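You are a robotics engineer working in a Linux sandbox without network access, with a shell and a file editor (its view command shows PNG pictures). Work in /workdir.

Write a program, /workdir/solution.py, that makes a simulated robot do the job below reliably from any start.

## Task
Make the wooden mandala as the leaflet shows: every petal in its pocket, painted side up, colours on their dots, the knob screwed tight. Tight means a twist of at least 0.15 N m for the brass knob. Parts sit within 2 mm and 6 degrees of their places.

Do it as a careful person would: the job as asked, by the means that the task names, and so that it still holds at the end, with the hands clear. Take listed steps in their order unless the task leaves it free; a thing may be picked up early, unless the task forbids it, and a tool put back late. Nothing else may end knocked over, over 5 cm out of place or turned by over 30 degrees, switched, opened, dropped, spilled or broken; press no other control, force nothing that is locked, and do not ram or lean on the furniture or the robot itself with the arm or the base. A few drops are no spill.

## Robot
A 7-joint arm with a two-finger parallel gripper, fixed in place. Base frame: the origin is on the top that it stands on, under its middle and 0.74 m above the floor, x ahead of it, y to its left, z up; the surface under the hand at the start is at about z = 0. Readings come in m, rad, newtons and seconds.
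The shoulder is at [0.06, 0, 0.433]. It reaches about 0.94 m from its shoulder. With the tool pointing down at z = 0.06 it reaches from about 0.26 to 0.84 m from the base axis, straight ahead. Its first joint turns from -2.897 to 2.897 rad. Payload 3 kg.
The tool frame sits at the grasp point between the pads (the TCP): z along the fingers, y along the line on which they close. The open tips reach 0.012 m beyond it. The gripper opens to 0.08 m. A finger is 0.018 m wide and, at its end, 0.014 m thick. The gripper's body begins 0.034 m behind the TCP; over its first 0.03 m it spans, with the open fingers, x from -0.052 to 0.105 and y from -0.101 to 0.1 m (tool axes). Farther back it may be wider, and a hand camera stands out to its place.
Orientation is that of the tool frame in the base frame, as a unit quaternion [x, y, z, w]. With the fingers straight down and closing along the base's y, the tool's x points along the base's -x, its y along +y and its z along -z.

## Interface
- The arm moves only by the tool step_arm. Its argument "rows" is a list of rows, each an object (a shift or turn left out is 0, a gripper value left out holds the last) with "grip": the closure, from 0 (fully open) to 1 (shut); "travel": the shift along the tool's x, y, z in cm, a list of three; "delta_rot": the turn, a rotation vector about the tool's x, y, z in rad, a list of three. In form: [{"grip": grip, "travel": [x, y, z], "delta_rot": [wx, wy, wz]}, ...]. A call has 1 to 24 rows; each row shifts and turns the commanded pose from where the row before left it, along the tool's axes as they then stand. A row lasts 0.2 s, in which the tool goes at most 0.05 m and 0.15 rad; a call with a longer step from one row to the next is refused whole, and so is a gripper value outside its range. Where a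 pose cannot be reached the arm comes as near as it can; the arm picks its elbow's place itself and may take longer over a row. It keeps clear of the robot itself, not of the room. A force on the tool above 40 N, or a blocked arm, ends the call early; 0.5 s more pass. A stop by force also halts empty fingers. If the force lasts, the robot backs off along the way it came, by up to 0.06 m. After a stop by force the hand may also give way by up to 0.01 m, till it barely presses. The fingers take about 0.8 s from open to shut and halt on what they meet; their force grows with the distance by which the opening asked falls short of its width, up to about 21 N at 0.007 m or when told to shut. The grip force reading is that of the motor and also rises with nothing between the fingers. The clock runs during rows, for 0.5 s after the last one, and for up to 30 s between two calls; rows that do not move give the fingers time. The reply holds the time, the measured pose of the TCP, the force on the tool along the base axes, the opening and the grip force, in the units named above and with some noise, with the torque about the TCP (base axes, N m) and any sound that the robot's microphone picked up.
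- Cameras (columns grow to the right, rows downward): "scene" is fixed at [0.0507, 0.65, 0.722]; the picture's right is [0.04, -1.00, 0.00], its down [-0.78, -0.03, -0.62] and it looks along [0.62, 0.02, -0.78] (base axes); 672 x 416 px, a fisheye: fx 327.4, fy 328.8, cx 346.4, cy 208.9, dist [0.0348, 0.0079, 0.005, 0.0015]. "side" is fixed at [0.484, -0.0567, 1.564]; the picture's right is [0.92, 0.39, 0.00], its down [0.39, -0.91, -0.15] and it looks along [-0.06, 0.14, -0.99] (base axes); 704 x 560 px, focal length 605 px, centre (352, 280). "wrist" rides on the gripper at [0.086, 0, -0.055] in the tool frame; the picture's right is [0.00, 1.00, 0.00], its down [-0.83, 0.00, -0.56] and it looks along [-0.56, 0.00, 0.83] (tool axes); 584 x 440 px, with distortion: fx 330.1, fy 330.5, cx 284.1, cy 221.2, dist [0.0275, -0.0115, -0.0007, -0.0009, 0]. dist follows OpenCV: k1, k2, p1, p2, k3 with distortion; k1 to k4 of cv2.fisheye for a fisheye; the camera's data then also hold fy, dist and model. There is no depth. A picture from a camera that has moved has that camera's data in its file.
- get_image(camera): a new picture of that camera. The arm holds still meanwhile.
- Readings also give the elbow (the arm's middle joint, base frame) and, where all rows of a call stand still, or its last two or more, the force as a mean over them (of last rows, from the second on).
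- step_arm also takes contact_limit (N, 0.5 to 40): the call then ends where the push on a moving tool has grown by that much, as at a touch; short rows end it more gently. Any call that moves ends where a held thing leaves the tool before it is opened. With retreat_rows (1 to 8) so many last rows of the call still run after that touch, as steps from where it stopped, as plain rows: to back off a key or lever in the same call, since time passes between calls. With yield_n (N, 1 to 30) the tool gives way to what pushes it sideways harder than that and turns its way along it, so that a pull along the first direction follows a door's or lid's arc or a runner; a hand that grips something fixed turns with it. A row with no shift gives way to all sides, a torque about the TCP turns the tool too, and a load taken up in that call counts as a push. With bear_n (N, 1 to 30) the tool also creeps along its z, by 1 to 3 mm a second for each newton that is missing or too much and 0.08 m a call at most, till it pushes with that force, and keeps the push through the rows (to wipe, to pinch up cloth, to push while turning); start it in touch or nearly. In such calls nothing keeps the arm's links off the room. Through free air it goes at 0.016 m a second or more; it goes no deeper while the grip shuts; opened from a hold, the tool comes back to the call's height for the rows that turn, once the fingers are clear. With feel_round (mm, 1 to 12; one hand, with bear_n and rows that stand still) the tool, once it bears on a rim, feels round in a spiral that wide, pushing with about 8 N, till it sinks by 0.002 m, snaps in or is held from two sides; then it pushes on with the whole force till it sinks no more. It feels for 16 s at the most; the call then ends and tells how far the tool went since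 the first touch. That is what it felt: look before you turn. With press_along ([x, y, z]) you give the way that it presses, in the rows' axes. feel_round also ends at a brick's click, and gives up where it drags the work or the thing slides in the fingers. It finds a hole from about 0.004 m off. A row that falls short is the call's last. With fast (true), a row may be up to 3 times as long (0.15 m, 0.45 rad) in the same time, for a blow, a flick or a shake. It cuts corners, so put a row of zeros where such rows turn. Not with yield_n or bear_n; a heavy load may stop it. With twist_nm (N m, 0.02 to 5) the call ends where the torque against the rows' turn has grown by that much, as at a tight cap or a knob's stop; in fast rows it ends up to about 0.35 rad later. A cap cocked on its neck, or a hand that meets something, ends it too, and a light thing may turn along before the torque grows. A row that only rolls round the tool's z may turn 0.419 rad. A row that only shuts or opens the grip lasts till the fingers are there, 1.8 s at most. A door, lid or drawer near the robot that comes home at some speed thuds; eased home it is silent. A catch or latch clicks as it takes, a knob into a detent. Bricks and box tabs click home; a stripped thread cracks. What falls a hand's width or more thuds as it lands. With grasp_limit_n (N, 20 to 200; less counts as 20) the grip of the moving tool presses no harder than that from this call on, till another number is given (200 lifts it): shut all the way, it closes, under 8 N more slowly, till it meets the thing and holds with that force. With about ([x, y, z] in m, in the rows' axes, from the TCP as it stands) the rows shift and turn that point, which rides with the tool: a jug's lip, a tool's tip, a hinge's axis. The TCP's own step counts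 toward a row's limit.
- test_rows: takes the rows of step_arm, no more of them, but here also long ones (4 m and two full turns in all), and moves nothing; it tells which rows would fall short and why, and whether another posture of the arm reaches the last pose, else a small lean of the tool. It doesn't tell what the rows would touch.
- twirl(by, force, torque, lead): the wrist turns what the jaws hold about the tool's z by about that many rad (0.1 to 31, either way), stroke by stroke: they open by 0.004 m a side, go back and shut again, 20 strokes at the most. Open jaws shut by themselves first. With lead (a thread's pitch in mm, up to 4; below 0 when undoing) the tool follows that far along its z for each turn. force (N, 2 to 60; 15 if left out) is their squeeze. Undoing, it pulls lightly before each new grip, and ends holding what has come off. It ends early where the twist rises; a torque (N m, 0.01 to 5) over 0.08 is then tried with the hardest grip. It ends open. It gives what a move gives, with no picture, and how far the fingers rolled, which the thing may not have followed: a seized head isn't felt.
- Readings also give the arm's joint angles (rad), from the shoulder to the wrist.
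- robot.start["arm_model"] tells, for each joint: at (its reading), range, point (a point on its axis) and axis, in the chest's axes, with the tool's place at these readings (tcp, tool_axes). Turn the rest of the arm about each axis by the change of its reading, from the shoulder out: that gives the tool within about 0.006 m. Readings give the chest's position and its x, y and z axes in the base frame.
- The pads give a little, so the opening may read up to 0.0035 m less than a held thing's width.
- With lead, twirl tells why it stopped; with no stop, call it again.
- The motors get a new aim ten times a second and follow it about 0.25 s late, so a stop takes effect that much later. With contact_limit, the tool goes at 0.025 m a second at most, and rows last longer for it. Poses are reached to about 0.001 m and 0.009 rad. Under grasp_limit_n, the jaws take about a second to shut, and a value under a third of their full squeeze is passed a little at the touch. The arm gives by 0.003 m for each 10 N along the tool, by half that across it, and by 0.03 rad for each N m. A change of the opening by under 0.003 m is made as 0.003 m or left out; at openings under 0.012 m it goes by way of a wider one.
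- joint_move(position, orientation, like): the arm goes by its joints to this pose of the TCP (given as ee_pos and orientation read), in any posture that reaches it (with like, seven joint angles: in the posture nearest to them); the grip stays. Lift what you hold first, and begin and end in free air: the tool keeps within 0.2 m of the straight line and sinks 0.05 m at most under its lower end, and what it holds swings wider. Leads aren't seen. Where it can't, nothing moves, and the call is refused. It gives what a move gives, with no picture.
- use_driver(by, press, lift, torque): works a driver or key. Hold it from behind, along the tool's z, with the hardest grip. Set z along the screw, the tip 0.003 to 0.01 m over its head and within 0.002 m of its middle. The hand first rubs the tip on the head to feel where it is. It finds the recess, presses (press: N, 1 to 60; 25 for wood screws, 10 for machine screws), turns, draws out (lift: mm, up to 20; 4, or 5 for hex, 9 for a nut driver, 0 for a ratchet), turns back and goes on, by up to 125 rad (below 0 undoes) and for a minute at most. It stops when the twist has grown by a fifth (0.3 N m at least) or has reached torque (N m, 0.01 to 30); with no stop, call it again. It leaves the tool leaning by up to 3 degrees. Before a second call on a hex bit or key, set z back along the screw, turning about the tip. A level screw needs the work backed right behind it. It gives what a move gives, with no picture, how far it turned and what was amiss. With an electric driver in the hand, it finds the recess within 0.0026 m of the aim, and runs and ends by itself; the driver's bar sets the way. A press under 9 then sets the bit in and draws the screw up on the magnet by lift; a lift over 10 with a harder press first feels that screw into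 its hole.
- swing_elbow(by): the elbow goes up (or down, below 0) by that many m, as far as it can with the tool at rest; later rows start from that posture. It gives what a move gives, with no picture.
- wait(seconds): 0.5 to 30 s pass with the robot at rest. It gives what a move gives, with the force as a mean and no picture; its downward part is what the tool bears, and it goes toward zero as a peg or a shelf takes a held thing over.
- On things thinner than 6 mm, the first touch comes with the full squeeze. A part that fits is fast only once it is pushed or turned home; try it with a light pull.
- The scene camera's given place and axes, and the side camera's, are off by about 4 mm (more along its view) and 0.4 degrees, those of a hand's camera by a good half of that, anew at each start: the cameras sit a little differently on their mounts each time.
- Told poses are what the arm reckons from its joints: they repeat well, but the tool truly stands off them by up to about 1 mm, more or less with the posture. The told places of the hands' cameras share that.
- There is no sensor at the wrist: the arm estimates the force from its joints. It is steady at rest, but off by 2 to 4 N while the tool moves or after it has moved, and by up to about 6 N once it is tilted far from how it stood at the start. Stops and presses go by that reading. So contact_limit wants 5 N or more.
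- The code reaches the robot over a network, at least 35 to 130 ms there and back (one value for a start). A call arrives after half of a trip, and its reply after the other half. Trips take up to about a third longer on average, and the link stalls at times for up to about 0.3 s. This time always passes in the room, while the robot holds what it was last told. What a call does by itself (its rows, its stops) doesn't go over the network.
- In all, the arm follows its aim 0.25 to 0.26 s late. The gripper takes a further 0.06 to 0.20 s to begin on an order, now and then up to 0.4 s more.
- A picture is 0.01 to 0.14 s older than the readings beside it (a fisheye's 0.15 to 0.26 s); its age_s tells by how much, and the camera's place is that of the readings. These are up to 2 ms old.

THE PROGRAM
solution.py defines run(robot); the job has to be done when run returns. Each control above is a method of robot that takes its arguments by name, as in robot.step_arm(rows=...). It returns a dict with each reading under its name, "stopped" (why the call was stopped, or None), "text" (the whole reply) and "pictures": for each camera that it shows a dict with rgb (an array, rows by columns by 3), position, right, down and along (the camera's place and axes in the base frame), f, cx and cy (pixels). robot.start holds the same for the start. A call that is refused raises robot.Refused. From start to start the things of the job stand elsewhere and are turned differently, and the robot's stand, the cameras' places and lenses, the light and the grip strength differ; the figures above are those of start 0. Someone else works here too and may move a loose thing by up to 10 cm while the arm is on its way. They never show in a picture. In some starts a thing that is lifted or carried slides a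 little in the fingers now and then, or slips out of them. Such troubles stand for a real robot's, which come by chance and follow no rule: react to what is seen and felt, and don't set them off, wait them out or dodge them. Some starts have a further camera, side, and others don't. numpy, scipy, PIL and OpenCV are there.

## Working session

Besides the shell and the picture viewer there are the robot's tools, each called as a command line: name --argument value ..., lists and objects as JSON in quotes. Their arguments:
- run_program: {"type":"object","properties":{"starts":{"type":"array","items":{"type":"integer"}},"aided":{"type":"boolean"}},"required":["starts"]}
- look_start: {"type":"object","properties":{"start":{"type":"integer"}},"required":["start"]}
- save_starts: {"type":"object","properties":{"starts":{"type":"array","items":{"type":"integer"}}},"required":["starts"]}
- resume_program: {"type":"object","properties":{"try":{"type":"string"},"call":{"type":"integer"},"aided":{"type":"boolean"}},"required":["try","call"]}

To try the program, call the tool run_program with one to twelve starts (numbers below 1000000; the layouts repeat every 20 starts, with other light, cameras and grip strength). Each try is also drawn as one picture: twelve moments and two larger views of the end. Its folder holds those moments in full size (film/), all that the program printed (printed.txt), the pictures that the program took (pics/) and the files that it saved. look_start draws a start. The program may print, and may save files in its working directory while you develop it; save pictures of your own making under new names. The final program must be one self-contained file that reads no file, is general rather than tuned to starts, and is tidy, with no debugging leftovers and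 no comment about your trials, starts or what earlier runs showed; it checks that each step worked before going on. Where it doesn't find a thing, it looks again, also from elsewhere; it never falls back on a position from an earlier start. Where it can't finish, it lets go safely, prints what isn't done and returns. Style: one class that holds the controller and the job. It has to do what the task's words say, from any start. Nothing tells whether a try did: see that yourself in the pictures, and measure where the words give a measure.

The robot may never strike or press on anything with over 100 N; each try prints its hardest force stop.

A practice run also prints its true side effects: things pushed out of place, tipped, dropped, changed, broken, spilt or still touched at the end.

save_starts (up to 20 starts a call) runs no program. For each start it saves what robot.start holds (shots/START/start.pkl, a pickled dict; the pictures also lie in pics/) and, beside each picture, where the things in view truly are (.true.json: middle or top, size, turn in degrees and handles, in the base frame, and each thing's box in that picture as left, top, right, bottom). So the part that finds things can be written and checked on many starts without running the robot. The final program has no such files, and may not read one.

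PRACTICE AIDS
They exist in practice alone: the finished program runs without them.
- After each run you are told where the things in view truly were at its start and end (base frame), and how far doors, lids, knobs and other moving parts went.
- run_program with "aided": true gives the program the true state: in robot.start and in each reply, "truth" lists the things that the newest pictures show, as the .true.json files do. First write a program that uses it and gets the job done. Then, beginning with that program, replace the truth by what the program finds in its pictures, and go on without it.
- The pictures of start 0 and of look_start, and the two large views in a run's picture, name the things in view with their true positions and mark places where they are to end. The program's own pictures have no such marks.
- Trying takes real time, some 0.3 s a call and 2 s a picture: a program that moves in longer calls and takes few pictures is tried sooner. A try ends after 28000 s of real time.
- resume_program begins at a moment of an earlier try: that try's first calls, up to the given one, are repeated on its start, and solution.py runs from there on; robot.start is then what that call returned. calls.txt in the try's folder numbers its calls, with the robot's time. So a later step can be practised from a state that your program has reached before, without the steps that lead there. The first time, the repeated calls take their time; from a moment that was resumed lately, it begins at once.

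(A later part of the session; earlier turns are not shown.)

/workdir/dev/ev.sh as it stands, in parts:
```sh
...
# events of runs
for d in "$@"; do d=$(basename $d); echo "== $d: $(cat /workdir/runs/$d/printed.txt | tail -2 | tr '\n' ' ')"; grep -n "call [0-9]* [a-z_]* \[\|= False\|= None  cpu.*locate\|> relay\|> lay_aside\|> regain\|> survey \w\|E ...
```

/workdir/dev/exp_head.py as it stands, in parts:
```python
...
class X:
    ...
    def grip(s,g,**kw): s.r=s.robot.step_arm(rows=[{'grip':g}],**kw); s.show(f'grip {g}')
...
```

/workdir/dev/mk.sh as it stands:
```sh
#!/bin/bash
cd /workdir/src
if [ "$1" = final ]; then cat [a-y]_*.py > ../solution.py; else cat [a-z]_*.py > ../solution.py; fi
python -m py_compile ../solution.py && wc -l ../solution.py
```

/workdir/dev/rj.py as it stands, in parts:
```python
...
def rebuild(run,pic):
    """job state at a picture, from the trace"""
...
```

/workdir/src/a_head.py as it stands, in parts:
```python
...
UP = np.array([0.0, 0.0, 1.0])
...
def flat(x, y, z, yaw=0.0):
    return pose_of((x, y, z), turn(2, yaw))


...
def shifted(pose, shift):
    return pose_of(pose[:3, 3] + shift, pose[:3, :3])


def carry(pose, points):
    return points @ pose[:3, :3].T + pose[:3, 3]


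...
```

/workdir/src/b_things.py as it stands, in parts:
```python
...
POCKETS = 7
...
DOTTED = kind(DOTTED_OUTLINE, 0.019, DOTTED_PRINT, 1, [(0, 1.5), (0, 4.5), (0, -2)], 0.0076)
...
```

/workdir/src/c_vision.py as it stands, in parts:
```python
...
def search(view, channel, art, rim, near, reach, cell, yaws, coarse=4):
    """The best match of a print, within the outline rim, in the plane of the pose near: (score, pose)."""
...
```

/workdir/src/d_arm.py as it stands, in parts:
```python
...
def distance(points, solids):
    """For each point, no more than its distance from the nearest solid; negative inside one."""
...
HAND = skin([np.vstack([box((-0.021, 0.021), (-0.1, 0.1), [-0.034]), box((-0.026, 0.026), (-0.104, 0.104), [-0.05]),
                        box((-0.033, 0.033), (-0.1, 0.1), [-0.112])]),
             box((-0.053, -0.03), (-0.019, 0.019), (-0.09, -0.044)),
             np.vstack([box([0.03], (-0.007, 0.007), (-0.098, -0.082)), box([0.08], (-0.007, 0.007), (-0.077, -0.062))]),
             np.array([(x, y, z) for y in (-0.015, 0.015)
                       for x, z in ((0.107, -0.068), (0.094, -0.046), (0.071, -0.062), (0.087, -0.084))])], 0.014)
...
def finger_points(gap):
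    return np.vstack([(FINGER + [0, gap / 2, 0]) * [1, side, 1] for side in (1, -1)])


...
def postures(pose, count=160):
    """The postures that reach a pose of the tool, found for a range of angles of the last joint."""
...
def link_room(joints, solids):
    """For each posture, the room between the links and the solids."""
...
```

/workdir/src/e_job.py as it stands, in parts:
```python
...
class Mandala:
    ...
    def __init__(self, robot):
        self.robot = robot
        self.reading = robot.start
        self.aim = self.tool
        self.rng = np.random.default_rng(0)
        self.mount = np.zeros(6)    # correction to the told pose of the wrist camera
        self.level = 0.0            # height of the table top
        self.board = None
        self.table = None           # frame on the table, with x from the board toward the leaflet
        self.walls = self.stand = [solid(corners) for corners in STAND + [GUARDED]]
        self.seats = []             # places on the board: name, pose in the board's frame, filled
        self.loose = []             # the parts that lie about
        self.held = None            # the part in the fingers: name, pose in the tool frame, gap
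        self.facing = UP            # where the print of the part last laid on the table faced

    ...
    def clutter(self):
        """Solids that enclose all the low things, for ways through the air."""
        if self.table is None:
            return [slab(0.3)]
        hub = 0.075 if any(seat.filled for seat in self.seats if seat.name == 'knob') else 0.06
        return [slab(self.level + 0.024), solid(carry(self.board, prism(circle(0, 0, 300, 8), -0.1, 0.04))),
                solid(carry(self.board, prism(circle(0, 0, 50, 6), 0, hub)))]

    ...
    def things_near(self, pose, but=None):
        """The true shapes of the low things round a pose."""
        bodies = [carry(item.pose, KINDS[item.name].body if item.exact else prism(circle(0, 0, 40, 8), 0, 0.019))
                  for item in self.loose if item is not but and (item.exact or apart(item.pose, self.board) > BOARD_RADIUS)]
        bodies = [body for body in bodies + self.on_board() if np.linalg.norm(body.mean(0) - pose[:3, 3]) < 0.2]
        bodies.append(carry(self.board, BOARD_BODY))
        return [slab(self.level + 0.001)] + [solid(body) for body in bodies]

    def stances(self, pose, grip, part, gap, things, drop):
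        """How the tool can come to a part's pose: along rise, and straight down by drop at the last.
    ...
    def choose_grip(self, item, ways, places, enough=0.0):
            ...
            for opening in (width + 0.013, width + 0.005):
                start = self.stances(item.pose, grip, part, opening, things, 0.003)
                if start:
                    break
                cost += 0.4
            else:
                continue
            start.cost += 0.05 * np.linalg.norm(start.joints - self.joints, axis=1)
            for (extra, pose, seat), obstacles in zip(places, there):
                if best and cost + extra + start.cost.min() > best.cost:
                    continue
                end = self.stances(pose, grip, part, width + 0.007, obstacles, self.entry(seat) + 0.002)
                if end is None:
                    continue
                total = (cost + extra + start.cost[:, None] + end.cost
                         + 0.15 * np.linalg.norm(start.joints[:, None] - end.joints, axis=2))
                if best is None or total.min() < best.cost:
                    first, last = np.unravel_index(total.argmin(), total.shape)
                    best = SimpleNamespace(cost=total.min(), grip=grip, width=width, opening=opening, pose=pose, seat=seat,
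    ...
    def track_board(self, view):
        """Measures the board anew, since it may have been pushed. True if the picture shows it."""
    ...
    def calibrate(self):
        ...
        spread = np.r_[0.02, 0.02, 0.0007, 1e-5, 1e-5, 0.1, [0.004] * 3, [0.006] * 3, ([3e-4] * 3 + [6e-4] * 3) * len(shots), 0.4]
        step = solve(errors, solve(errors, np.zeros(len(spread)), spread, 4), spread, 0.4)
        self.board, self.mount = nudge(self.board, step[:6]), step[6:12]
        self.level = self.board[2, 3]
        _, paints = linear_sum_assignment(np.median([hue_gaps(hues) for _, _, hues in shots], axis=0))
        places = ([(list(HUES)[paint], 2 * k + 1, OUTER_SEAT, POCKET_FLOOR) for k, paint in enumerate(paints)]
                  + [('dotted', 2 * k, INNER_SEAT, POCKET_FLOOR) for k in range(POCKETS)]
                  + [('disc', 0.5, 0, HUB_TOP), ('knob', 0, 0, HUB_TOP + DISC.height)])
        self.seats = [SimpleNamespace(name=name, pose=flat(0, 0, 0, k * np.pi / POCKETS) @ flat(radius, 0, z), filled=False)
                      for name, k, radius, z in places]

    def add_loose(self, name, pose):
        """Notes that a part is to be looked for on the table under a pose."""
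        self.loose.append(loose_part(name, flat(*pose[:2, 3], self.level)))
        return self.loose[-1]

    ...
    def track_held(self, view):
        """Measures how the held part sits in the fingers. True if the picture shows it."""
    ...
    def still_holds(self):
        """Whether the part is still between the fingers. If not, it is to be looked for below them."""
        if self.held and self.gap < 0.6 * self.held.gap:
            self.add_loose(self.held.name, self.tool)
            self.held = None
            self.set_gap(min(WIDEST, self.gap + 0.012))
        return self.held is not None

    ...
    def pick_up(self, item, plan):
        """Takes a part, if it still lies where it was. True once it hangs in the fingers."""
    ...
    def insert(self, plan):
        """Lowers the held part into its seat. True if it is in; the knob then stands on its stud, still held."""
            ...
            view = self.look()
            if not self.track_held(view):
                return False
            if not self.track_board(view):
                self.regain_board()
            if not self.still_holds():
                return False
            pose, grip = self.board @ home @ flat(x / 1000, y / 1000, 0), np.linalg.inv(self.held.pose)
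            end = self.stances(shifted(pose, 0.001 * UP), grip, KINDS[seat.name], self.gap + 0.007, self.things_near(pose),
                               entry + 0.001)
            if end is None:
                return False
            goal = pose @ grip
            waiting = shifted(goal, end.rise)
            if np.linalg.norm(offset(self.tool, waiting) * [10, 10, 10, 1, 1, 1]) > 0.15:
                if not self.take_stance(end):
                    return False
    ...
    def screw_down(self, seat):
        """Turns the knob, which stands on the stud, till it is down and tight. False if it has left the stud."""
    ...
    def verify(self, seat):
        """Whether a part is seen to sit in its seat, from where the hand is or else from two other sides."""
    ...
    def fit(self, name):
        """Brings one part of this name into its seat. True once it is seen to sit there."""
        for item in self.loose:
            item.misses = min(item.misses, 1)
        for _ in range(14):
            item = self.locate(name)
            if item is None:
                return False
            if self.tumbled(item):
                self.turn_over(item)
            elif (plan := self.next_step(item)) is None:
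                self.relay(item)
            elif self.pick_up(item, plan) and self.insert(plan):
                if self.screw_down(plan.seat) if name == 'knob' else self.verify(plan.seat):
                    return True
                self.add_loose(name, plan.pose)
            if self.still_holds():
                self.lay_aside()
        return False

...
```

```bash
cd /workdir/dev; export OMP_NUM_THREADS=1 OPENBLAS_NUM_THREADS=1; cat > x1.py <<'EOF'
from rj import *
def why(run,pic,hp):
    j,view,t=rebuild(run,pic)
    T=open(f'/workdir/runs/{run}/trace.txt').read().split('\n')
    k=[i for i,l in enumerate(T) if l.strip().startswith(f'pic {pic} call')][0]
    ins=[l for l in T[:k] if '> insert' in l][-1]
    pat=r'pose=<(\S+) (\S+) (\S+) y(\S+) l\S+>'
    m=re.search(pat,ins).groups(); pose=flat(float(m[0])/1e3,float(m[1])/1e3,float(m[2])/1e3,np.radians(float(m[3])))
    j.held=SimpleNamespace(name='dotted',gap=j.gap,pose=np.linalg.inv(j.tool)@shifted(pose,.052*UP))
    print(j.track_held(view), j.track_board(view))
    seat=min(j.seats,key=lambda s:np.linalg.norm((j.board@s.pose)[:3,3]-pose[:3,3]))
    pose=j.board@seat.pose; grip=np.linalg.inv(j.held.pose); things=j.things_near(pose)
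    print('grip',grip[:3,3]*1e3,'end',j.stances(shifted(pose,.001*UP),grip,DOTTED,j.gap+.007,things,.007) is not None)
    tool=shifted(pose,.001*UP)@grip
    for gap in (j.gap+.007,j.gap+.005):
        tips=carry(tool,finger_points(gap)); print('tips',[round(float(distance(tips,[s]).min())*1e3,2) for s in things])
    print('hand',distance(carry(tool,HAND),j.walls).min(),distance(carry(tool,HAND),things).min())
    P=postures(tool); print('postures',len(P),link_room(P,j.walls+j.clutter()).max() if len(P) else None)
    P=postures(shifted(tool,.052*UP)); print('postures',len(P),link_room(P,j.walls+j.clutter()).max() if len(P) else None)
why('039_start312',59,None);why('039_start312',62,None);why('039_start305',67,None);why('039_start313',61,None);why('039_start322',47,None)
EOF
python x1.py
```

```text
True True
grip [ 0.8975  0.2125 21.8279] end False
tips [24.15, 26.54, 35.54, 6.89, 35.39, 75.65, 107.41, 75.96, 36.76, 6.83, -0.2, 35.29, 49.51, 49.65, 35.59, 2.14]
tips [24.17, 26.35, 35.35, 7.32, 36.04, 75.7, 107.42, 76.0, 37.43, 7.27, 0.39, 35.34, 49.95, 50.08, 35.63, 2.16]
hand 0.07160053 0.030892115
postures 58 0.06037747901678085
postures 52 0.0938491575717926
True True
grip [ 1.0072  0.0848 22.2987] end False
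tips [24.77, 26.72, 35.72, 6.75, 36.17, 75.85, 107.62, 76.0, 36.06, 6.76, -0.11, 35.48, 49.6, 49.77, 35.64, 2.91]
tips [24.78, 26.53, 35.53, 7.18, 36.98, 75.9, 107.62, 76.05, 36.87, 7.2, 0.48, 35.53, 50.03, 50.21, 35.68, 2.92]
hand 0.07040736 0.032617934
postures 59 0.06091231894493103
postures 52 0.09264377284049988
True True
grip [ 4.0166  0.3951 21.8505] end False
tips [23.82, 28.03, 37.03, 77.68, 39.61, 4.89, 4.5, 39.16, 77.8, 109.41, 51.56, 37.32, 1.79, 1.52, 37.44, 51.34, 1.68]
tips [23.83, 27.8, 36.8, 77.73, 40.42, 5.32, 4.94, 39.97, 77.85, 109.41, 51.64, 37.36, 2.38, 2.11, 37.49, 51.77, 1.69]
hand 0.0023211166 0.022170734
postures 120 0.008289491415023803
postures 98 0.057079104363918304
True True
grip [ 0.7132  0.3075 22.2096] end False
tips [24.59, 26.31, 35.31, 6.89, 36.04, 75.64, 107.33, 75.59, 36.04, 7.25, -0.38, 35.29, 49.29, 49.61, 35.23, 2.75]
tips [24.6, 26.12, 35.12, 7.33, 36.86, 75.69, 107.33, 75.64, 36.74, 7.68, 0.21, 35.33, 49.72, 50.02, 35.27, 2.76]
hand 0.07188156 0.03227008
postures 89 0.06075540971755981
postures 64 0.09379947710037231
True True
grip [ 2.2147  0.5669 22.1924] end False
tips [24.79, 25.24, 31.8, 65.97, 29.5, 0.99, 0.14, 28.93, 66.59, 98.46, 43.34, 2.87]
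tips [24.8, 24.74, 31.3, 66.03, 29.55, 1.42, 0.58, 29.74, 66.63, 98.46, 42.76, 2.88]
hand 0.11065741 0.01673624
postures 53 0.059694191098213195
postures 52 0.1116941921710968
```

```bash
cd /workdir; cp -r src dev/src_bak2; python - <<'EOF'
import re
p='src/e_job.py'; s=open(p).read()
def rep(a,b):
    global s
    assert s.count(a)==1,(a,s.count(a)); s=s.replace(a,b)
rep("""        self.seats = []             # places on the board: name, pose in the board's frame, filled
""","""        self.seats = []             # places on the board: name, pose in the board's frame, filled, grips that failed
""")
rep("""            for (extra, pose, seat), obstacles in zip(places, there):
                if best and cost""","""            for (extra, pose, seat), obstacles in zip(places, there):
                extra += 0.5 * sum(np.allclose(grip, failed) for failed in seat.failed) if seat else 0
                if best and cost""")
rep("""        self.seats = [SimpleNamespace(name=name, pose=flat(0, 0, 0, k * np.pi / POCKETS) @ flat(radius, 0, z), filled=False)
                      for name, k, radius, z in places]""","""        self.seats = [SimpleNamespace(name=name, pose=flat(0, 0, 0, k * np.pi / POCKETS) @ flat(radius, 0, z),
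                                      filled=False, failed=[]) for name, k, radius, z in places]""")
rep("""KINDS[seat.name], self.gap + 0.007, self.things_near(pose),""","""KINDS[seat.name], self.gap + 0.0045, self.things_near(pose),""")
rep("""            elif self.pick_up(item, plan) and self.insert(plan):
                if self.screw_down(plan.seat) if name == 'knob' else self.verify(plan.seat):
                    return True
                self.add_loose(name, plan.pose)
""","""            elif self.pick_up(item, plan):
                if self.insert(plan):
                    if self.screw_down(plan.seat) if name == 'knob' else self.verify(plan.seat):
                        return True
                    self.add_loose(name, plan.pose)
                elif self.still_holds():
                    plan.seat.failed.append(plan.grip)
""")
open(p,'w').write(s)
EOF
sed -i 's/filled=False)/filled=False, failed=[])/' dev/rj.py; grep -n "filled=False" dev/*.py | cut -c1-80; sed -i 's/filled=False)/filled=False,failed=[])/' dev/p1.py; cd dev; export OMP_NUM_THREADS=1 OPENBLAS_NUM_THREADS=1; python p1.py 2 5 12 | tail -12 | cut -c1-200; cd ..; cp dev/EXP_board.py dev/EXP.py; dev/mk.sh
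```

```text
dev/p1.py:17:    j.seats=[SimpleNamespace(name=name, pose=flat(0, 0, 0, k * np.p
dev/rj.py:16:            j.seats=[SimpleNamespace(name=name, pose=flat(0, 0, 0, 
dev/rj.py:22:            p=P(re.search(pat,l).groups()); min(j.seats,key=lambda 
2 32s gre 0.15 | ora 0.60 | pur RELAY 0.45 > 0.00 | blu 0.45 | dot 0.72 | dot 0.30 | dot RELAY 0.60 > 0.00 | dot 0.30 | dis 0.15 | kno RELAY 0.30 > 0.00
5 25s yel RELAY 0.72 > 0.00 | ora 0.30 | pur 0.72 | blu 0.15 | dot 0.72 | dis 0.30
12 23s gre 0.60 | yel 0.45 | pin 0.45 | blu 0.72 | dot 0.30 | dot RELAY 0.72 > 0.00
1906 ../solution.py
```

run_program --starts '[501,502,503,504,509,510,514,515,517,519]' --aided true

```text
start 501: the program ran to its end; ended at 1461 s after 904 calls; force stops 0; side effects: none; picture: runs/040_start501/film.png
truly, at the start (base frame, m): red petal middle [0.356, 0.252, 0.008], turned -171.0 degrees; orange petal middle [0.271, -0.237, 0.008], turned -178.0 degrees; yellow petal middle [0.269, 0.302, 0.008], turned 108.0 degrees; green petal middle [0.371, -0.223, 0.008], turned 21.0 degrees; blue petal middle [0.473, 0.279, 0.008], turned -172.0 degrees; purple petal middle [0.275, -0.316, 0.008], turned -31.0 degrees; pink petal middle [0.383, 0.159, 0.008], turned -158.0 degrees; dotted petal middle [0.213, 0.194, 0.01], turned 80.0 degrees; dotted petal middle [0.408, -0.44, 0.01], turned 167.0 degrees; dotted petal middle [0.118, 0.34, 0.01], turned 128.0 degrees; dotted petal middle [0.125, -0.283, 0.01], turned -6.0 degrees; dotted petal middle [0.431, 0.352, 0.01], turned 141.0 degrees; dotted petal middle [0.44, -0.362, 0.01], turned -98.0 degrees; dotted petal middle [0.274, 0.196, 0.01], turned -169.0 degrees; scalloped disc middle [0.531, -0.364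, 0.006], turned 60.0 degrees; brass knob middle [0.179, -0.226, 0.009], turned 123.0 degrees
truly, at the end (base frame, m): red petal middle [0.402, -0.03, 0.025], turned 0.0 degrees; orange petal middle [0.365, -0.109, 0.025], turned -51.0 degrees; yellow petal middle [0.279, -0.128, 0.025], turned -103.0 degrees; green petal middle [0.212, -0.073, 0.025], turned -155.0 degrees; blue petal middle [0.211, 0.013, 0.025], turned 154.0 degrees; purple petal middle [0.279, 0.068, 0.025], turned 103.0 degrees; pink petal middle [0.365, 0.048, 0.025], turned 51.0 degrees; dotted petal middle [0.254, -0.03, 0.027], turned -179.0 degrees; dotted petal middle [0.346, -0.052, 0.027], turned -26.0 degrees; dotted petal middle [0.313, -0.077, 0.027], turned -77.0 degrees; dotted petal middle [0.272, 0.008, 0.027], turned 129.0 degrees; dotted petal middle [0.271, -0.069, 0.027], turned -128.0 degrees; dotted petal middle [0.313, 0.017, 0.027], turned 77.0 degrees; dotted petal middle [0.346, -0.008, 0.027], turned 25.0 degrees; scalloped disc middle [0.302, -0.03, 0.042], turned -141.0 degrees; brass knob middle [0.179, -0.226, 0.009], turned 123.0 degrees
Not done; still to be fitted: knob

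start 502: the program ran to its end; ended at 1759 s after 1101 calls; force stops 0; side effects: none; picture: runs/040_start502/film.png
truly, at the start (base frame, m): red petal middle [0.374, 0.018, 0.008], turned -143.0 degrees; orange petal middle [0.013, -0.203, 0.008], turned -134.0 degrees; yellow petal middle [0.654, -0.11, 0.008], turned -102.0 degrees; green petal middle [0.181, -0.288, 0.008], turned -65.0 degrees; blue petal middle [0.715, -0.45, 0.008], turned -115.0 degrees; purple petal middle [0.185, 0.0, 0.008], turned -108.0 degrees; pink petal middle [0.743, -0.13, 0.008], turned 13.0 degrees; dotted petal middle [0.716, 0.017, 0.01], turned -4.0 degrees; dotted petal middle [0.161, -0.13, 0.01], turned -52.0 degrees; dotted petal middle [0.848, -0.155, 0.01], turned -16.0 degrees; dotted petal middle [0.101, -0.221, 0.01], turned 133.0 degrees; dotted petal middle [0.846, -0.283, 0.01], turned -128.0 degrees; dotted petal middle [0.002, -0.441, 0.01], turned -86.0 degrees; dotted petal middle [0.565, -0.217, 0.01], turned -29.0 degrees; scalloped disc middle [-0.051, -0.308, 0.006], turned -161.0 degrees; brass knob middle [0.091, -0.456, 0.009], turned 141.0 degrees
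truly, at the end (base frame, m): red petal middle [0.37, -0.303, 0.025], turned -90.0 degrees; orange petal middle [0.292, -0.265, 0.025], turned -141.0 degrees; yellow petal middle [0.272, -0.179, 0.025], turned 168.0 degrees; green petal middle [0.327, -0.112, 0.025], turned 116.0 degrees; blue petal middle [0.414, -0.111, 0.025], turned 64.0 degrees; purple petal middle [0.468, -0.179, 0.025], turned 13.0 degrees; pink petal middle [0.449, -0.265, 0.025], turned -39.0 degrees; dotted petal middle [0.322, -0.213, 0.027], turned -167.0 degrees; dotted petal middle [0.349, -0.246, 0.027], turned -116.0 degrees; dotted petal middle [0.392, -0.246, 0.027], turned -64.0 degrees; dotted petal middle [0.331, -0.172, 0.027], turned 141.0 degrees; dotted petal middle [0.37, -0.152, 0.027], turned 90.0 degrees; dotted petal middle [0.408, -0.172, 0.027], turned 39.0 degrees; dotted petal middle [0.417, -0.213, 0.027], turned -13.0 degrees; scalloped disc middle [0.309, -0.257, 0.041], turned -90.0 degrees; brass knob middle [0.091, -0.456, 0.009], turned 141.0 degrees
CAP

start 503: the program ran to its end; ended at 1445 s after 868 calls; force stops 0; side effects: none; picture: runs/040_start503/film.png
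truly, at the start (base frame, m): red petal middle [0.38, 0.312, 0.008], turned -109.0 degrees; orange petal middle [0.147, -0.276, 0.008], turned -42.0 degrees; yellow petal middle [0.629, 0.041, 0.008], turned -113.0 degrees; green petal middle [0.205, -0.441, 0.008], turned -177.0 degrees; blue petal middle [0.647, 0.347, 0.008], turned -121.0 degrees; purple petal middle [0.246, -0.165, 0.008], turned -64.0 degrees; pink petal middle [0.559, 0.133, 0.008], turned 150.0 degrees; dotted petal middle [0.734, 0.043, 0.01], turned 46.0 degrees; dotted petal middle [0.356, -0.428, 0.01], turned -98.0 degrees; dotted petal middle [0.409, 0.408, 0.01], turned 59.0 degrees; dotted petal middle [0.06, -0.211, 0.01], turned -59.0 degrees; dotted petal middle [0.271, 0.223, 0.01], turned 5.0 degrees; dotted petal middle [0.341, -0.225, 0.01], turned 44.0 degrees; dotted petal middle [0.637, 0.189, 0.01], turned -145.0 degrees; scalloped disc middle [0.269, -0.322, 0.006], turned -102.0 degrees; brass knob middle [0.191, -0.213, 0.009], turned -3.0 degrees
truly, at the end (base frame, m): red petal middle [0.473, -0.093, 0.025], turned -45.0 degrees; orange petal middle [0.391, -0.121, 0.025], turned -96.0 degrees; yellow petal middle [0.317, -0.075, 0.025], turned -148.0 degrees; green petal middle [0.308, 0.011, 0.025], turned 161.0 degrees; blue petal middle [0.37, 0.073, 0.025], turned 109.0 degrees; purple petal middle [0.456, 0.063, 0.025], turned 58.0 degrees; pink petal middle [0.502, -0.011, 0.025], turned 6.0 degrees; dotted petal middle [0.368, 0.013, 0.027], turned 134.0 degrees; dotted petal middle [0.408, 0.027, 0.027], turned 84.0 degrees; dotted petal middle [0.443, 0.004, 0.027], turned 33.0 degrees; dotted petal middle [0.449, -0.039, 0.027], turned -20.0 degrees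; dotted petal middle [0.376, -0.063, 0.027], turned -122.0 degrees; dotted petal middle [0.354, -0.027, 0.027], turned -174.0 degrees; dotted petal middle [0.418, -0.068, 0.027], turned -71.0 degrees; scalloped disc middle [0.402, -0.022, 0.042], turned -33.0 degrees; brass knob middle [0.402, -0.022, 0.057], turned -142.0 degrees
The mandala is done.

start 504: the program ran to its end; ended at 1117 s after 675 calls; force stops 0; side effects: none; picture: runs/040_start504/film.png
truly, at the start (base frame, m): red petal middle [0.668, -0.303, 0.008], turned 123.0 degrees; orange petal middle [-0.033, -0.312, 0.008], turned -85.0 degrees; yellow petal middle [0.551, -0.242, 0.008], turned -132.0 degrees; green petal middle [0.071, -0.41, 0.008], turned -92.0 degrees; blue petal middle [0.734, -0.435, 0.008], turned -105.0 degrees; purple petal middle [-0.138, -0.368, 0.008], turned -54.0 degrees; pink petal middle [0.603, -0.51, 0.008], turned 96.0 degrees; dotted petal middle [0.636, -0.228, 0.01], turned 162.0 degrees; dotted petal middle [0.123, -0.223, 0.01], turned -91.0 degrees; dotted petal middle [0.787, -0.28, 0.01], turned -122.0 degrees; dotted petal middle [-0.046, -0.228, 0.01], turned -116.0 degrees; dotted petal middle [0.565, -0.425, 0.01], turned -128.0 degrees; dotted petal middle [0.005, -0.452, 0.01], turned -12.0 degrees; dotted petal middle [0.563, -0.137, 0.01], turned 122.0 degrees; scalloped disc middle [-0.041, -0.541, 0.006], turned -167.0 degrees; brass knob middle [0.07, -0.294, 0.009], turned -51.0 degrees
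truly, at the end (base frame, m): red petal middle [0.31, -0.399, 0.025], turned -94.0 degrees; orange petal middle [0.235, -0.356, 0.025], turned -146.0 degrees; yellow petal middle [0.218, -0.269, 0.029], turned 163.0 degrees; green petal middle [0.275, -0.206, 0.03], turned 105.0 degrees; blue petal middle [0.366, -0.211, 0.025], turned 61.0 degrees; purple petal middle [0.416, -0.283, 0.025], turned 10.0 degrees; pink petal middle [0.391, -0.366, 0.025], turned -42.0 degrees; dotted petal middle [0.269, -0.307, 0.027], turned -169.0 degrees; dotted petal middle [0.357, -0.271, 0.027], turned 36.0 degrees; dotted petal middle [0.335, -0.345, 0.027], turned -68.0 degrees; dotted petal middle [0.293, -0.342, 0.027], turned -119.0 degrees; dotted petal middle [0.28, -0.267, 0.027], turned 138.0 degrees; dotted petal middle [0.363, -0.313, 0.027], turned -15.0 degrees; dotted petal middle [0.32, -0.25, 0.027], turned 87.0 degrees; scalloped disc middle [0.316, -0.299, 0.042], turned -107.0 degrees; brass knob middle [0.317, -0.299, 0.057], turned 84.0 degrees
The mandala is done.

start 509: the program ran to its end; ended at 1329 s after 800 calls; force stops 0; side effects: none; picture: runs/040_start509/film.png
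truly, at the start (base frame, m): red petal middle [0.294, 0.53, 0.008], turned 99.0 degrees; orange petal middle [0.306, -0.198, 0.008], turned -21.0 degrees; yellow petal middle [0.521, 0.494, 0.008], turned -52.0 degrees; green petal middle [0.425, -0.013, 0.008], turned -4.0 degrees; blue petal middle [0.22, 0.401, 0.008], turned -125.0 degrees; purple petal middle [0.219, -0.091, 0.008], turned -24.0 degrees; pink petal middle [0.09, 0.43, 0.008], turned -75.0 degrees; dotted petal middle [0.351, 0.624, 0.01], turned 149.0 degrees; dotted petal middle [0.442, -0.213, 0.01], turned -61.0 degrees; dotted petal middle [0.42, 0.353, 0.01], turned 158.0 degrees; dotted petal middle [0.345, -0.023, 0.01], turned -75.0 degrees; dotted petal middle [0.112, 0.527, 0.01], turned -41.0 degrees; dotted petal middle [0.26, -0.008, 0.01], turned 7.0 degrees; dotted petal middle [0.394, 0.483, 0.01], turned 76.0 degrees; scalloped disc middle [0.343, -0.285, 0.006], turned -154.0 degrees; brass knob middle [0.539, -0.123, 0.009], turned 107.0 degrees
truly, at the end (base frame, m): red petal middle [0.403, 0.17, 0.025], turned 0.0 degrees; orange petal middle [0.365, 0.091, 0.025], turned -52.0 degrees; yellow petal middle [0.279, 0.073, 0.025], turned -103.0 degrees; green petal middle [0.212, 0.127, 0.025], turned -154.0 degrees; blue petal middle [0.212, 0.214, 0.025], turned 154.0 degrees; purple petal middle [0.28, 0.268, 0.025], turned 103.0 degrees; pink petal middle [0.365, 0.248, 0.025], turned 51.0 degrees; dotted petal middle [0.253, 0.17, 0.027], turned -180.0 degrees; dotted petal middle [0.346, 0.148, 0.027], turned -27.0 degrees; dotted petal middle [0.272, 0.132, 0.027], turned -129.0 degrees; dotted petal middle [0.313, 0.123, 0.027], turned -77.0 degrees; dotted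 petal middle [0.347, 0.192, 0.027], turned 25.0 degrees; dotted petal middle [0.272, 0.209, 0.027], turned 128.0 degrees; dotted petal middle [0.314, 0.217, 0.027], turned 77.0 degrees; scalloped disc middle [0.302, 0.17, 0.042], turned -39.0 degrees; brass knob middle [0.302, 0.17, 0.057], turned 11.0 degrees
The mandala is done.

start 510: the program ran to its end; ended at 1171 s after 798 calls; force stops 0; side effects: none; picture: runs/040_start510/film.png
truly, at the start (base frame, m): red petal middle [0.545, -0.162, 0.008], turned 112.0 degrees; orange petal middle [-0.158, -0.432, 0.008], turned -91.0 degrees; yellow petal middle [0.776, -0.343, 0.008], turned 4.0 degrees; green petal middle [0.017, -0.39, 0.008], turned -172.0 degrees; blue petal middle [0.534, -0.404, 0.008], turned -161.0 degrees; purple petal middle [0.09, -0.204, 0.008], turned -93.0 degrees; pink petal middle [0.318, -0.092, 0.008], turned 8.0 degrees; dotted petal middle [0.549, -0.033, 0.01], turned -40.0 degrees; dotted petal middle [0.058, -0.557, 0.01], turned 82.0 degrees; dotted petal middle [0.602, -0.266, 0.01], turned 77.0 degrees; dotted petal middle [0.008, -0.187, 0.01], turned -87.0 degrees; dotted petal middle [0.515, -0.34, 0.01], turned -14.0 degrees; dotted petal middle [0.124, -0.328, 0.01], turned 138.0 degrees; dotted petal middle [0.727, -0.093, 0.01], turned 66.0 degrees; scalloped disc middle [-0.016, -0.484, 0.006], turned 95.0 degrees; brass knob middle [0.084, -0.406, 0.009], turned 12.0 degrees
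truly, at the end (base frame, m): red petal middle [0.326, -0.407, 0.025], turned -90.0 degrees; orange petal middle [0.248, -0.368, 0.025], turned -141.0 degrees; yellow petal middle [0.229, -0.284, 0.025], turned 167.0 degrees; green petal middle [0.283, -0.216, 0.025], turned 115.0 degrees; blue petal middle [0.37, -0.216, 0.025], turned 65.0 degrees; purple petal middle [0.424, -0.284, 0.025], turned 13.0 degrees; pink petal middle [0.405, -0.369, 0.025], turned -39.0 degrees; dotted petal middle [0.348, -0.351, 0.027], turned -64.0 degrees; dotted petal middle [0.305, -0.351, 0.027], turned -116.0 degrees; dotted petal middle [0.289, -0.276, 0.027], turned 141.0 degrees; dotted petal middle [0.327, -0.258, 0.027], turned 90.0 degrees; dotted petal middle [0.365, -0.276, 0.027], turned 39.0 degrees; dotted petal middle [0.279, -0.317, 0.027], turned -167.0 degrees; dotted petal middle [0.374, -0.317, 0.027], turned -13.0 degrees; scalloped disc middle [0.357, -0.334, 0.042], turned -29.0 degrees; brass knob middle [0.084, -0.406, 0.009], turned 12.0 degrees
Not done; still to be fitted: disc, knob

start 514: the program ran to its end; ended at 1034 s after 625 calls; force stops 0; side effects: none; picture: runs/040_start514/film.png
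truly, at the start (base frame, m): red petal middle [0.027, 0.366, 0.008], turned -103.0 degrees; orange petal middle [0.298, -0.083, 0.008], turned -19.0 degrees; yellow petal middle [0.218, 0.493, 0.008], turned -132.0 degrees; green petal middle [0.397, 0.06, 0.008], turned 167.0 degrees; blue petal middle [0.416, 0.673, 0.008], turned 144.0 degrees; purple petal middle [0.199, -0.05, 0.008], turned 22.0 degrees; pink petal middle [0.31, 0.481, 0.008], turned 5.0 degrees; dotted petal middle [0.23, 0.601, 0.01], turned -75.0 degrees; dotted petal middle [0.428, -0.065, 0.01], turned -84.0 degrees; dotted petal middle [0.12, 0.588, 0.01], turned 155.0 degrees; dotted petal middle [0.242, -0.179, 0.01], turned -75.0 degrees; dotted petal middle [0.482, 0.55, 0.01], turned 1.0 degrees; dotted petal middle [0.481, -0.025, 0.01], turned -86.0 degrees; dotted petal middle [0.415, 0.455, 0.01], turned -116.0 degrees; scalloped disc middle [0.502, -0.122, 0.006], turned -66.0 degrees; brass knob middle [0.355, -0.013, 0.009], turned -139.0 degrees
truly, at the end (base frame, m): red petal middle [0.4, 0.269, 0.025], turned 0.0 degrees; orange petal middle [0.362, 0.19, 0.025], turned -52.0 degrees; yellow petal middle [0.277, 0.171, 0.025], turned -103.0 degrees; green petal middle [0.209, 0.226, 0.025], turned -155.0 degrees; blue petal middle [0.21, 0.312, 0.025], turned 154.0 degrees; purple petal middle [0.277, 0.367, 0.025], turned 103.0 degrees; pink petal middle [0.362, 0.347, 0.025], turned 51.0 degrees; dotted petal middle [0.31, 0.221, 0.027], turned -77.0 degrees; dotted petal middle [0.343, 0.247, 0.027], turned -26.0 degrees; dotted petal middle [0.269, 0.307, 0.027], turned 129.0 degrees; dotted petal middle [0.31, 0.316, 0.027], turned 77.0 degrees; dotted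 petal middle [0.269, 0.23, 0.027], turned -129.0 degrees; dotted petal middle [0.343, 0.29, 0.027], turned 26.0 degrees; dotted petal middle [0.251, 0.269, 0.027], turned 180.0 degrees; scalloped disc middle [0.299, 0.268, 0.042], turned 12.0 degrees; brass knob middle [0.3, 0.269, 0.057], turned 11.0 degrees
The mandala is done.

start 515: the program ran to its end; ended at 1634 s after 1056 calls; force stops 0; side effects: none; picture: runs/040_start515/film.png
truly, at the start (base frame, m): red petal middle [0.327, 0.37, 0.008], turned 162.0 degrees; orange petal middle [0.391, -0.306, 0.008], turned 0.0 degrees; yellow petal middle [0.494, 0.342, 0.008], turned -90.0 degrees; green petal middle [0.403, -0.164, 0.008], turned 156.0 degrees; blue petal middle [0.417, 0.275, 0.008], turned 82.0 degrees; purple petal middle [0.345, -0.377, 0.008], turned -13.0 degrees; pink petal middle [0.22, 0.373, 0.008], turned -19.0 degrees; dotted petal middle [0.407, 0.514, 0.01], turned -175.0 degrees; dotted petal middle [0.313, -0.124, 0.01], turned 20.0 degrees; dotted petal middle [0.26, 0.521, 0.01], turned 98.0 degrees; dotted petal middle [0.126, -0.197, 0.01], turned -25.0 degrees; dotted petal middle [0.325, 0.456, 0.01], turned 3.0 degrees; dotted petal middle [0.6, -0.247, 0.01], turned -159.0 degrees; dotted petal middle [0.172, 0.489, 0.01], turned 127.0 degrees; scalloped disc middle [0.519, -0.225, 0.006], turned 94.0 degrees; brass knob middle [0.251, -0.163, 0.009], turned 6.0 degrees
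truly, at the end (base frame, m): red petal middle [0.402, 0.071, 0.025], turned 0.0 degrees; orange petal middle [0.365, -0.008, 0.025], turned -52.0 degrees; yellow petal middle [0.279, -0.028, 0.025], turned -102.0 degrees; green petal middle [0.212, 0.026, 0.025], turned -154.0 degrees; blue petal middle [0.212, 0.114, 0.025], turned 154.0 degrees; purple petal middle [0.279, 0.168, 0.025], turned 103.0 degrees; pink petal middle [0.365, 0.149, 0.025], turned 51.0 degrees; dotted petal middle [0.313, 0.023, 0.027], turned -77.0 degrees; dotted petal middle [0.272, 0.109, 0.027], turned 129.0 degrees; dotted petal middle [0.271, 0.031, 0.027], turned -130.0 degrees; dotted petal middle [0.346, 0.091, 0.027], turned 26.0 degrees; dotted petal middle [0.313, 0.118, 0.027], turned 77.0 degrees; dotted petal middle [0.558, -0.16, 0.011], turned 98.0 degrees; dotted petal middle [0.346, 0.049, 0.027], turned -26.0 degrees; scalloped disc middle [0.518, -0.226, 0.006], turned 94.0 degrees; brass knob middle [0.251, -0.163, 0.009], turned 6.0 degrees
Not done; still to be fitted: dotted, disc, knob

start 517: the program ran to its end; ended at 1637 s after 1101 calls; force stops 0; side effects: none; picture: runs/040_start517/film.png
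truly, at the start (base frame, m): red petal middle [0.682, 0.198, 0.008], turned 93.0 degrees; orange petal middle [0.223, -0.312, 0.008], turned -44.0 degrees; yellow petal middle [0.255, 0.209, 0.008], turned 74.0 degrees; green petal middle [0.145, -0.488, 0.008], turned -70.0 degrees; blue petal middle [0.403, 0.121, 0.008], turned 23.0 degrees; purple petal middle [0.008, -0.169, 0.008], turned -79.0 degrees; pink petal middle [0.477, 0.058, 0.008], turned 125.0 degrees; dotted petal middle [0.541, 0.139, 0.01], turned -102.0 degrees; dotted petal middle [0.122, -0.165, 0.01], turned 39.0 degrees; dotted petal middle [0.412, 0.322, 0.01], turned 86.0 degrees; dotted petal middle [-0.047, -0.392, 0.01], turned 44.0 degrees; dotted petal middle [0.568, -0.023, 0.01], turned -37.0 degrees; dotted petal middle [0.259, -0.428, 0.01], turned -117.0 degrees; dotted petal middle [0.682, -0.043, 0.01], turned 36.0 degrees; scalloped disc middle [0.176, -0.399, 0.006], turned -27.0 degrees; brass knob middle [0.254, -0.554, 0.009], turned -146.0 degrees
truly, at the end (base frame, m): red petal middle [0.405, -0.164, 0.025], turned -45.0 degrees; orange petal middle [0.323, -0.193, 0.025], turned -96.0 degrees; yellow petal middle [0.249, -0.146, 0.025], turned -148.0 degrees; green petal middle [0.239, -0.06, 0.025], turned 161.0 degrees; blue petal middle [0.3, 0.001, 0.025], turned 109.0 degrees; purple petal middle [0.388, -0.008, 0.025], turned 58.0 degrees; pink petal middle [0.434, -0.082, 0.025], turned 6.0 degrees; dotted petal middle [0.299, -0.058, 0.027], turned 135.0 degrees; dotted petal middle [0.285, -0.099, 0.027], turned -174.0 degrees; dotted petal middle [0.308, -0.135, 0.027], turned -121.0 degrees; dotted petal middle [0.38, -0.109, 0.027], turned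 -19.0 degrees; dotted petal middle [0.339, -0.045, 0.027], turned 85.0 degrees; dotted petal middle [0.35, -0.14, 0.027], turned -70.0 degrees; dotted petal middle [0.375, -0.067, 0.027], turned 31.0 degrees; scalloped disc middle [0.334, -0.093, 0.042], turned 174.0 degrees; brass knob middle [0.249, -0.562, 0.009], turned -145.0 degrees
CAP

start 519: the program ran to its end; ended at 993 s after 610 calls; force stops 0; side effects: none; picture: runs/040_start519/film.png
truly, at the start (base frame, m): red petal middle [0.639, -0.46, 0.008], turned -92.0 degrees; orange petal middle [0.024, -0.254, 0.008], turned -94.0 degrees; yellow petal middle [0.657, -0.388, 0.008], turned 1.0 degrees; green petal middle [0.115, -0.486, 0.008], turned 104.0 degrees; blue petal middle [0.575, -0.245, 0.008], turned 76.0 degrees; purple petal middle [0.14, -0.161, 0.008], turned -126.0 degrees; pink petal middle [0.671, -0.245, 0.008], turned 153.0 degrees; dotted petal middle [0.769, -0.145, 0.01], turned -106.0 degrees; dotted petal middle [0.193, -0.244, 0.01], turned 83.0 degrees; dotted petal middle [0.568, -0.325, 0.01], turned -17.0 degrees; dotted petal middle [-0.051, -0.213, 0.01], turned 132.0 degrees; dotted petal middle [0.616, -0.138, 0.01], turned 45.0 degrees; dotted petal middle [0.142, -0.298, 0.01], turned -100.0 degrees; dotted petal middle [0.763, -0.396, 0.01], turned 174.0 degrees; scalloped disc middle [-0.044, -0.533, 0.006], turned -52.0 degrees; brass knob middle [0.041, -0.613, 0.009], turned -10.0 degrees
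truly, at the end (base frame, m): red petal middle [0.37, -0.402, 0.025], turned -90.0 degrees; orange petal middle [0.291, -0.364, 0.025], turned -141.0 degrees; yellow petal middle [0.272, -0.279, 0.025], turned 167.0 degrees; green petal middle [0.327, -0.212, 0.025], turned 116.0 degrees; blue petal middle [0.414, -0.211, 0.025], turned 65.0 degrees; purple petal middle [0.468, -0.279, 0.025], turned 13.0 degrees; pink petal middle [0.448, -0.364, 0.025], turned -39.0 degrees; dotted petal middle [0.322, -0.312, 0.027], turned -167.0 degrees; dotted petal middle [0.331, -0.272, 0.027], turned 142.0 degrees; dotted petal middle [0.37, -0.253, 0.027], turned 90.0 degrees; dotted petal middle [0.417, -0.312, 0.027], turned -13.0 degrees; dotted petal middle [0.408, -0.271, 0.027], turned 38.0 degrees; dotted petal middle [0.391, -0.345, 0.027], turned -64.0 degrees; dotted petal middle [0.348, -0.346, 0.027], turned -116.0 degrees; scalloped disc middle [0.371, -0.302, 0.042], turned 0.0 degrees; brass knob middle [0.37, -0.302, 0.057], turned 40.0 degrees
The mandala is done.
```

```bash
cd /workdir; for r in 501 502 504 510 515 517; do echo "== $r"; grep -n "DROP\|^> fit\|^< fit\|Error\|review" runs/040_start$r/trace.txt | grep -v "fit = True" | sed 's/  */ /g; s/cpu.*//' | awk '/DROP/ || /= False/ || /review/ || /knob/ || /disc/ {print}' | cut -c1-130 | grep -v "< review" | head -20; done
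```

```text
== 501
171: DROP red r 0.136 [([115.0, 84.0, 31.0], 0)]
215:> review @173.3
318:> review @264.1
353: DROP dotted r 0.106 [([-23.0, 100.0, 43.0], 0)]
402: DROP dotted r 0.101 [([17.0, 106.0, 34.0], 90), ([-23.0, 101.0, 43.0], 0)]
995:< fit = False 
996:> review @705.9
1228:< fit = False 
1229:> review @812.3
1302:< fit = False 
1303:> review @826.2
1750:> review @1204.1
1934:> review @1386.6
1968:> fit disc @1391.6
1983: DROP disc r 0.116 [([77.0, -90.0, 39.0], 0)]
== 502
131: DROP yellow r 0.141 []
342:> review @295.3
474:> review @435.2
509: DROP dotted r 0.042 [([26.0, -56.0, 32.0], 112)]
1184: DROP dotted r 0.052 [([-19.0, -44.0, 30.0], 27), ([26.0, -56.0, 32.0], 111)]
2683:> review @1716.7
2717:> fit disc @1720.7
2732: DROP disc r 0.083 [([-61.0, -56.0, 41.0], 3)]
== 504
74: DROP green r 0.071 [([-54.0, 60.0, 31.0], 0)]
246:> review @221.8
359:> review @318.7
394: DROP dotted r 0.041 [([6.0, -44.0, 33.0], 0)]
477: DROP dotted r 0.105 [([128.0, -18.0, 33.0], 0)]
658:> review @580.1
692:> fit disc @583.4
707: DROP disc r 0.118 [([-98.0, -112.0, 22.0], 39)]
954:> fit knob @761.5
969: DROP knob r 0.002 [([-0.0, -1.0, 64.0], 0)]
== 510
115: DROP yellow r 0.133 [([70.0, -104.0, 31.0], 0)]
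231:> review @197.6
353:> review @299.5
424: DROP dotted r 0.13 [([-123.0, -23.0, 33.0], 0)]
705:> review @610.7
739:> fit disc @614.7
754: DROP disc r 0.007 [([13.0, -19.0, 54.0], 27)]
985:< fit = False 
986:> fit disc @776.6
1146:< fit = False 
1147:> fit disc @844.4
1244:< fit = False 
1245:> fit disc @887.1
1548:< fit = False 
1549:> fit disc @1035.8
1839:< fit = False 
== 515
73: DROP green r 0.122 [([30.0, -122.0, 31.0], 0)]
231:> review @186.4
414:> review @338.2
476: DROP dotted r 0.086 [([16.0, 85.0, 34.0], 90)]
776: DROP dotted r 0.043 [([-50.0, 1.0, 31.0], 38)]
1557:< fit = False 
1717:> review @1155.2
1938:< fit = False 
1939:> review @1230.9
2185:< fit = False 
2186:> review @1308.2
2437:< fit = False 
2438:> review @1406.4
2733:< fit = False 
2734:> review @1515.9
3041:< fit = False 
3042:> review @1629.3
== 517
224:> review @201.2
265: DROP pink r 0.115 [([113.0, 39.0, 31.0], 0)]
396:> review @332.7
431: DROP dotted r 0.061 [([55.0, -18.0, 31.0], 22)]
522: DROP dotted r 0.087 [([26.0, -22.0, 33.0], 180)]
2060:> review @1545.1
2094:> fit disc @1549.1
2109: DROP disc r 0.116 [([12.0, -117.0, 36.0], 15)]
2150:> fit knob @1614.9
```

```bash
cd /workdir; f(){ sed -n "$2,$3p" runs/040_start$1/trace.txt | sed 's/  */ /g; s/cpu.*//; s/stopped in row/row/; s/the force on the tool changed by as much as was aske.*/TOUCH/' | grep -v "^ fit \|travel.*True\|look_at\|track_board.*True" | cut -c1-${W:-170}; }; f 504 700 935 | head -70
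```

```text
 - confirm {name=disc pose=<-40.7 -541.5 -0.1 y12.9 l0.0> exact=True misses=0} view = True 
 shut 0.0557 25.1
 < pick_up = True <-0.0 0.0 14.4 y77.0 l179.8> 
 > insert {cost=0.4356 grip=<0.0 0.0 14.5 y77.1 l180.0> width=0.05846 opening=0.07146 pose=<319.8 -301.9 35.9 y77.3 l0.0> rise=[0. 0. 0.052] fall=[0. 0. 0.052]} @600.8
 shut 0.0 17.7
 pic 79 call 435
 DROP disc r 0.118 [([-98.0, -112.0, 22.0], 39)]
 - travel [-0.862 0.421 0.001 2.659 -0.008 0.061 -0.407] = False 
 < insert = False 
 > locate disc @608.6
 pic 80 call 439
 - note_stray view view disc = None 
 - note_parts view disc True = None knob*(70,-294) disc(231,-379) disc(224,-424) 
 > study {name=disc pose=<230.8 -379.4 -0.0 y0.0 l0.0> exact=False misses=1} @611.7
 pic 81 call 441
 body 1 0.94 [ 223. -416.4 18.7] <226.3 -413.7 14.4 y-47.5 l45.0>
 pic 82 call 443
 body 2 0.97 [ 221.9 -414.3 23. ] <224.5 -411.6 18.3 y-7.8 l38.7>
 < study = None {name=disc pose=<225.2 -411.5 18.1 y6.0 l38.5> exact=True misses=1} 
 < locate = {name=disc pose=<225.2 -411.5 18.1 y6.0 l38.5> exact=True misses=0} 
 > turn_over {name=disc pose=<225.2 -411.5 18.1 y6.0 l38.5> exact=True misses=0} @618.9
 > relay {name=disc pose=<225.2 -411.5 18.1 y6.0 l38.5> exact=True misses=0} @618.9
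 < relay = None 
 < turn_over = None 
 > locate disc @618.9
 pic 83 call 445
 - note_stray view view disc = {name=disc pose=<224.9 -411.0 17.5 y-18.5 l38.6> exact=True misses=2} 
 - note_parts view disc True = None knob*(70,-294) disc*(225,-411) disc(66,-507) disc(212,-420) 
 pic 84 call 447
 - note_stray view view disc = {name=disc pose=<225.1 -411.2 17.4 y-18.6 l38.6> exact=True misses=1} 
 - note_parts view disc True = None knob*(70,-294) disc*(225,-411) disc(79,-487) disc(212,-420) 
 > study {name=disc pose=<211.9 -419.7 -0.0 y0.0 l0.0> exact=False misses=1} @625.3
 pic 85 call 449
 pic 86 call 451
 pic 87 call 453
 pic 88 call 455
 < study = None {name=disc pose=<211.9 -419.7 -0.0 y0.0 l0.0> exact=False misses=1} 
 pic 89 call 458
 - note_parts view disc False = None knob*(70,-294) disc*(225,-411) disc(79,-487) disc(212,-420) 
 > study {name=disc pose=<79.1 -486.6 -0.0 y0.0 l0.0> exact=False misses=1} @643.8
 pic 90 call 460
 pic 91 call 462
 pic 92 call 464
 pic 93 call 466
 < study = None {name=disc pose=<79.1 -486.6 -0.0 y0.0 l0.0> exact=False misses=1} 
 < locate = {name=disc pose=<225.1 -411.2 17.4 y-18.6 l38.6> exact=True misses=1} 
 > turn_over {name=disc pose=<225.1 -411.2 17.4 y-18.6 l38.6> exact=True misses=1} @653.6
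 > relay {name=disc pose=<225.1 -411.2 17.4 y-18.6 l38.6> exact=True misses=1} @653.6
 < relay = None 
 < turn_over = None 
 > locate disc @653.6
 pic 94 call 468
 - note_parts view disc False = None knob*(70,-294) disc(217,-425) disc(79,-487) 
 > study {name=disc pose=<79.1 -486.6 -0.0 y0.0 l0.0> exact=False misses=2} @657.0
 pic 95 call 470
 pic 96 call 472
 pic 97 call 475
 pic 98 call 478
 < study = None {name=disc pose=<79.1 -486.6 -0.0 y0.0 l0.0> exact=False misses=2} 
 pic 99 call 480
 - note_parts view disc False = None knob*(70,-294) disc(217,-425) disc(79,-487) 
 > study {name=disc pose=<79.1 -486.6 -0.0 y0.0 l0.0> exact=False misses=3} @671.7
 pic 100 call 483
 pic 101 call 485
 pic 102 call 487
 pic 103 call 490
 < study = None {name=disc pose=<79.1 -486.6 -0.0 y0.0 l0.0> exact=False misses=3} 
 pic 104 call 492
 - note_stray view view disc = {name=disc pose=<224.8 -411.1 17.3 y-18.6 l38.7> exact=True misses=3} 
 - note_parts view disc True = None knob*(70,-294) disc*(225,-411) disc(79,-487) disc(212,-420) 
```

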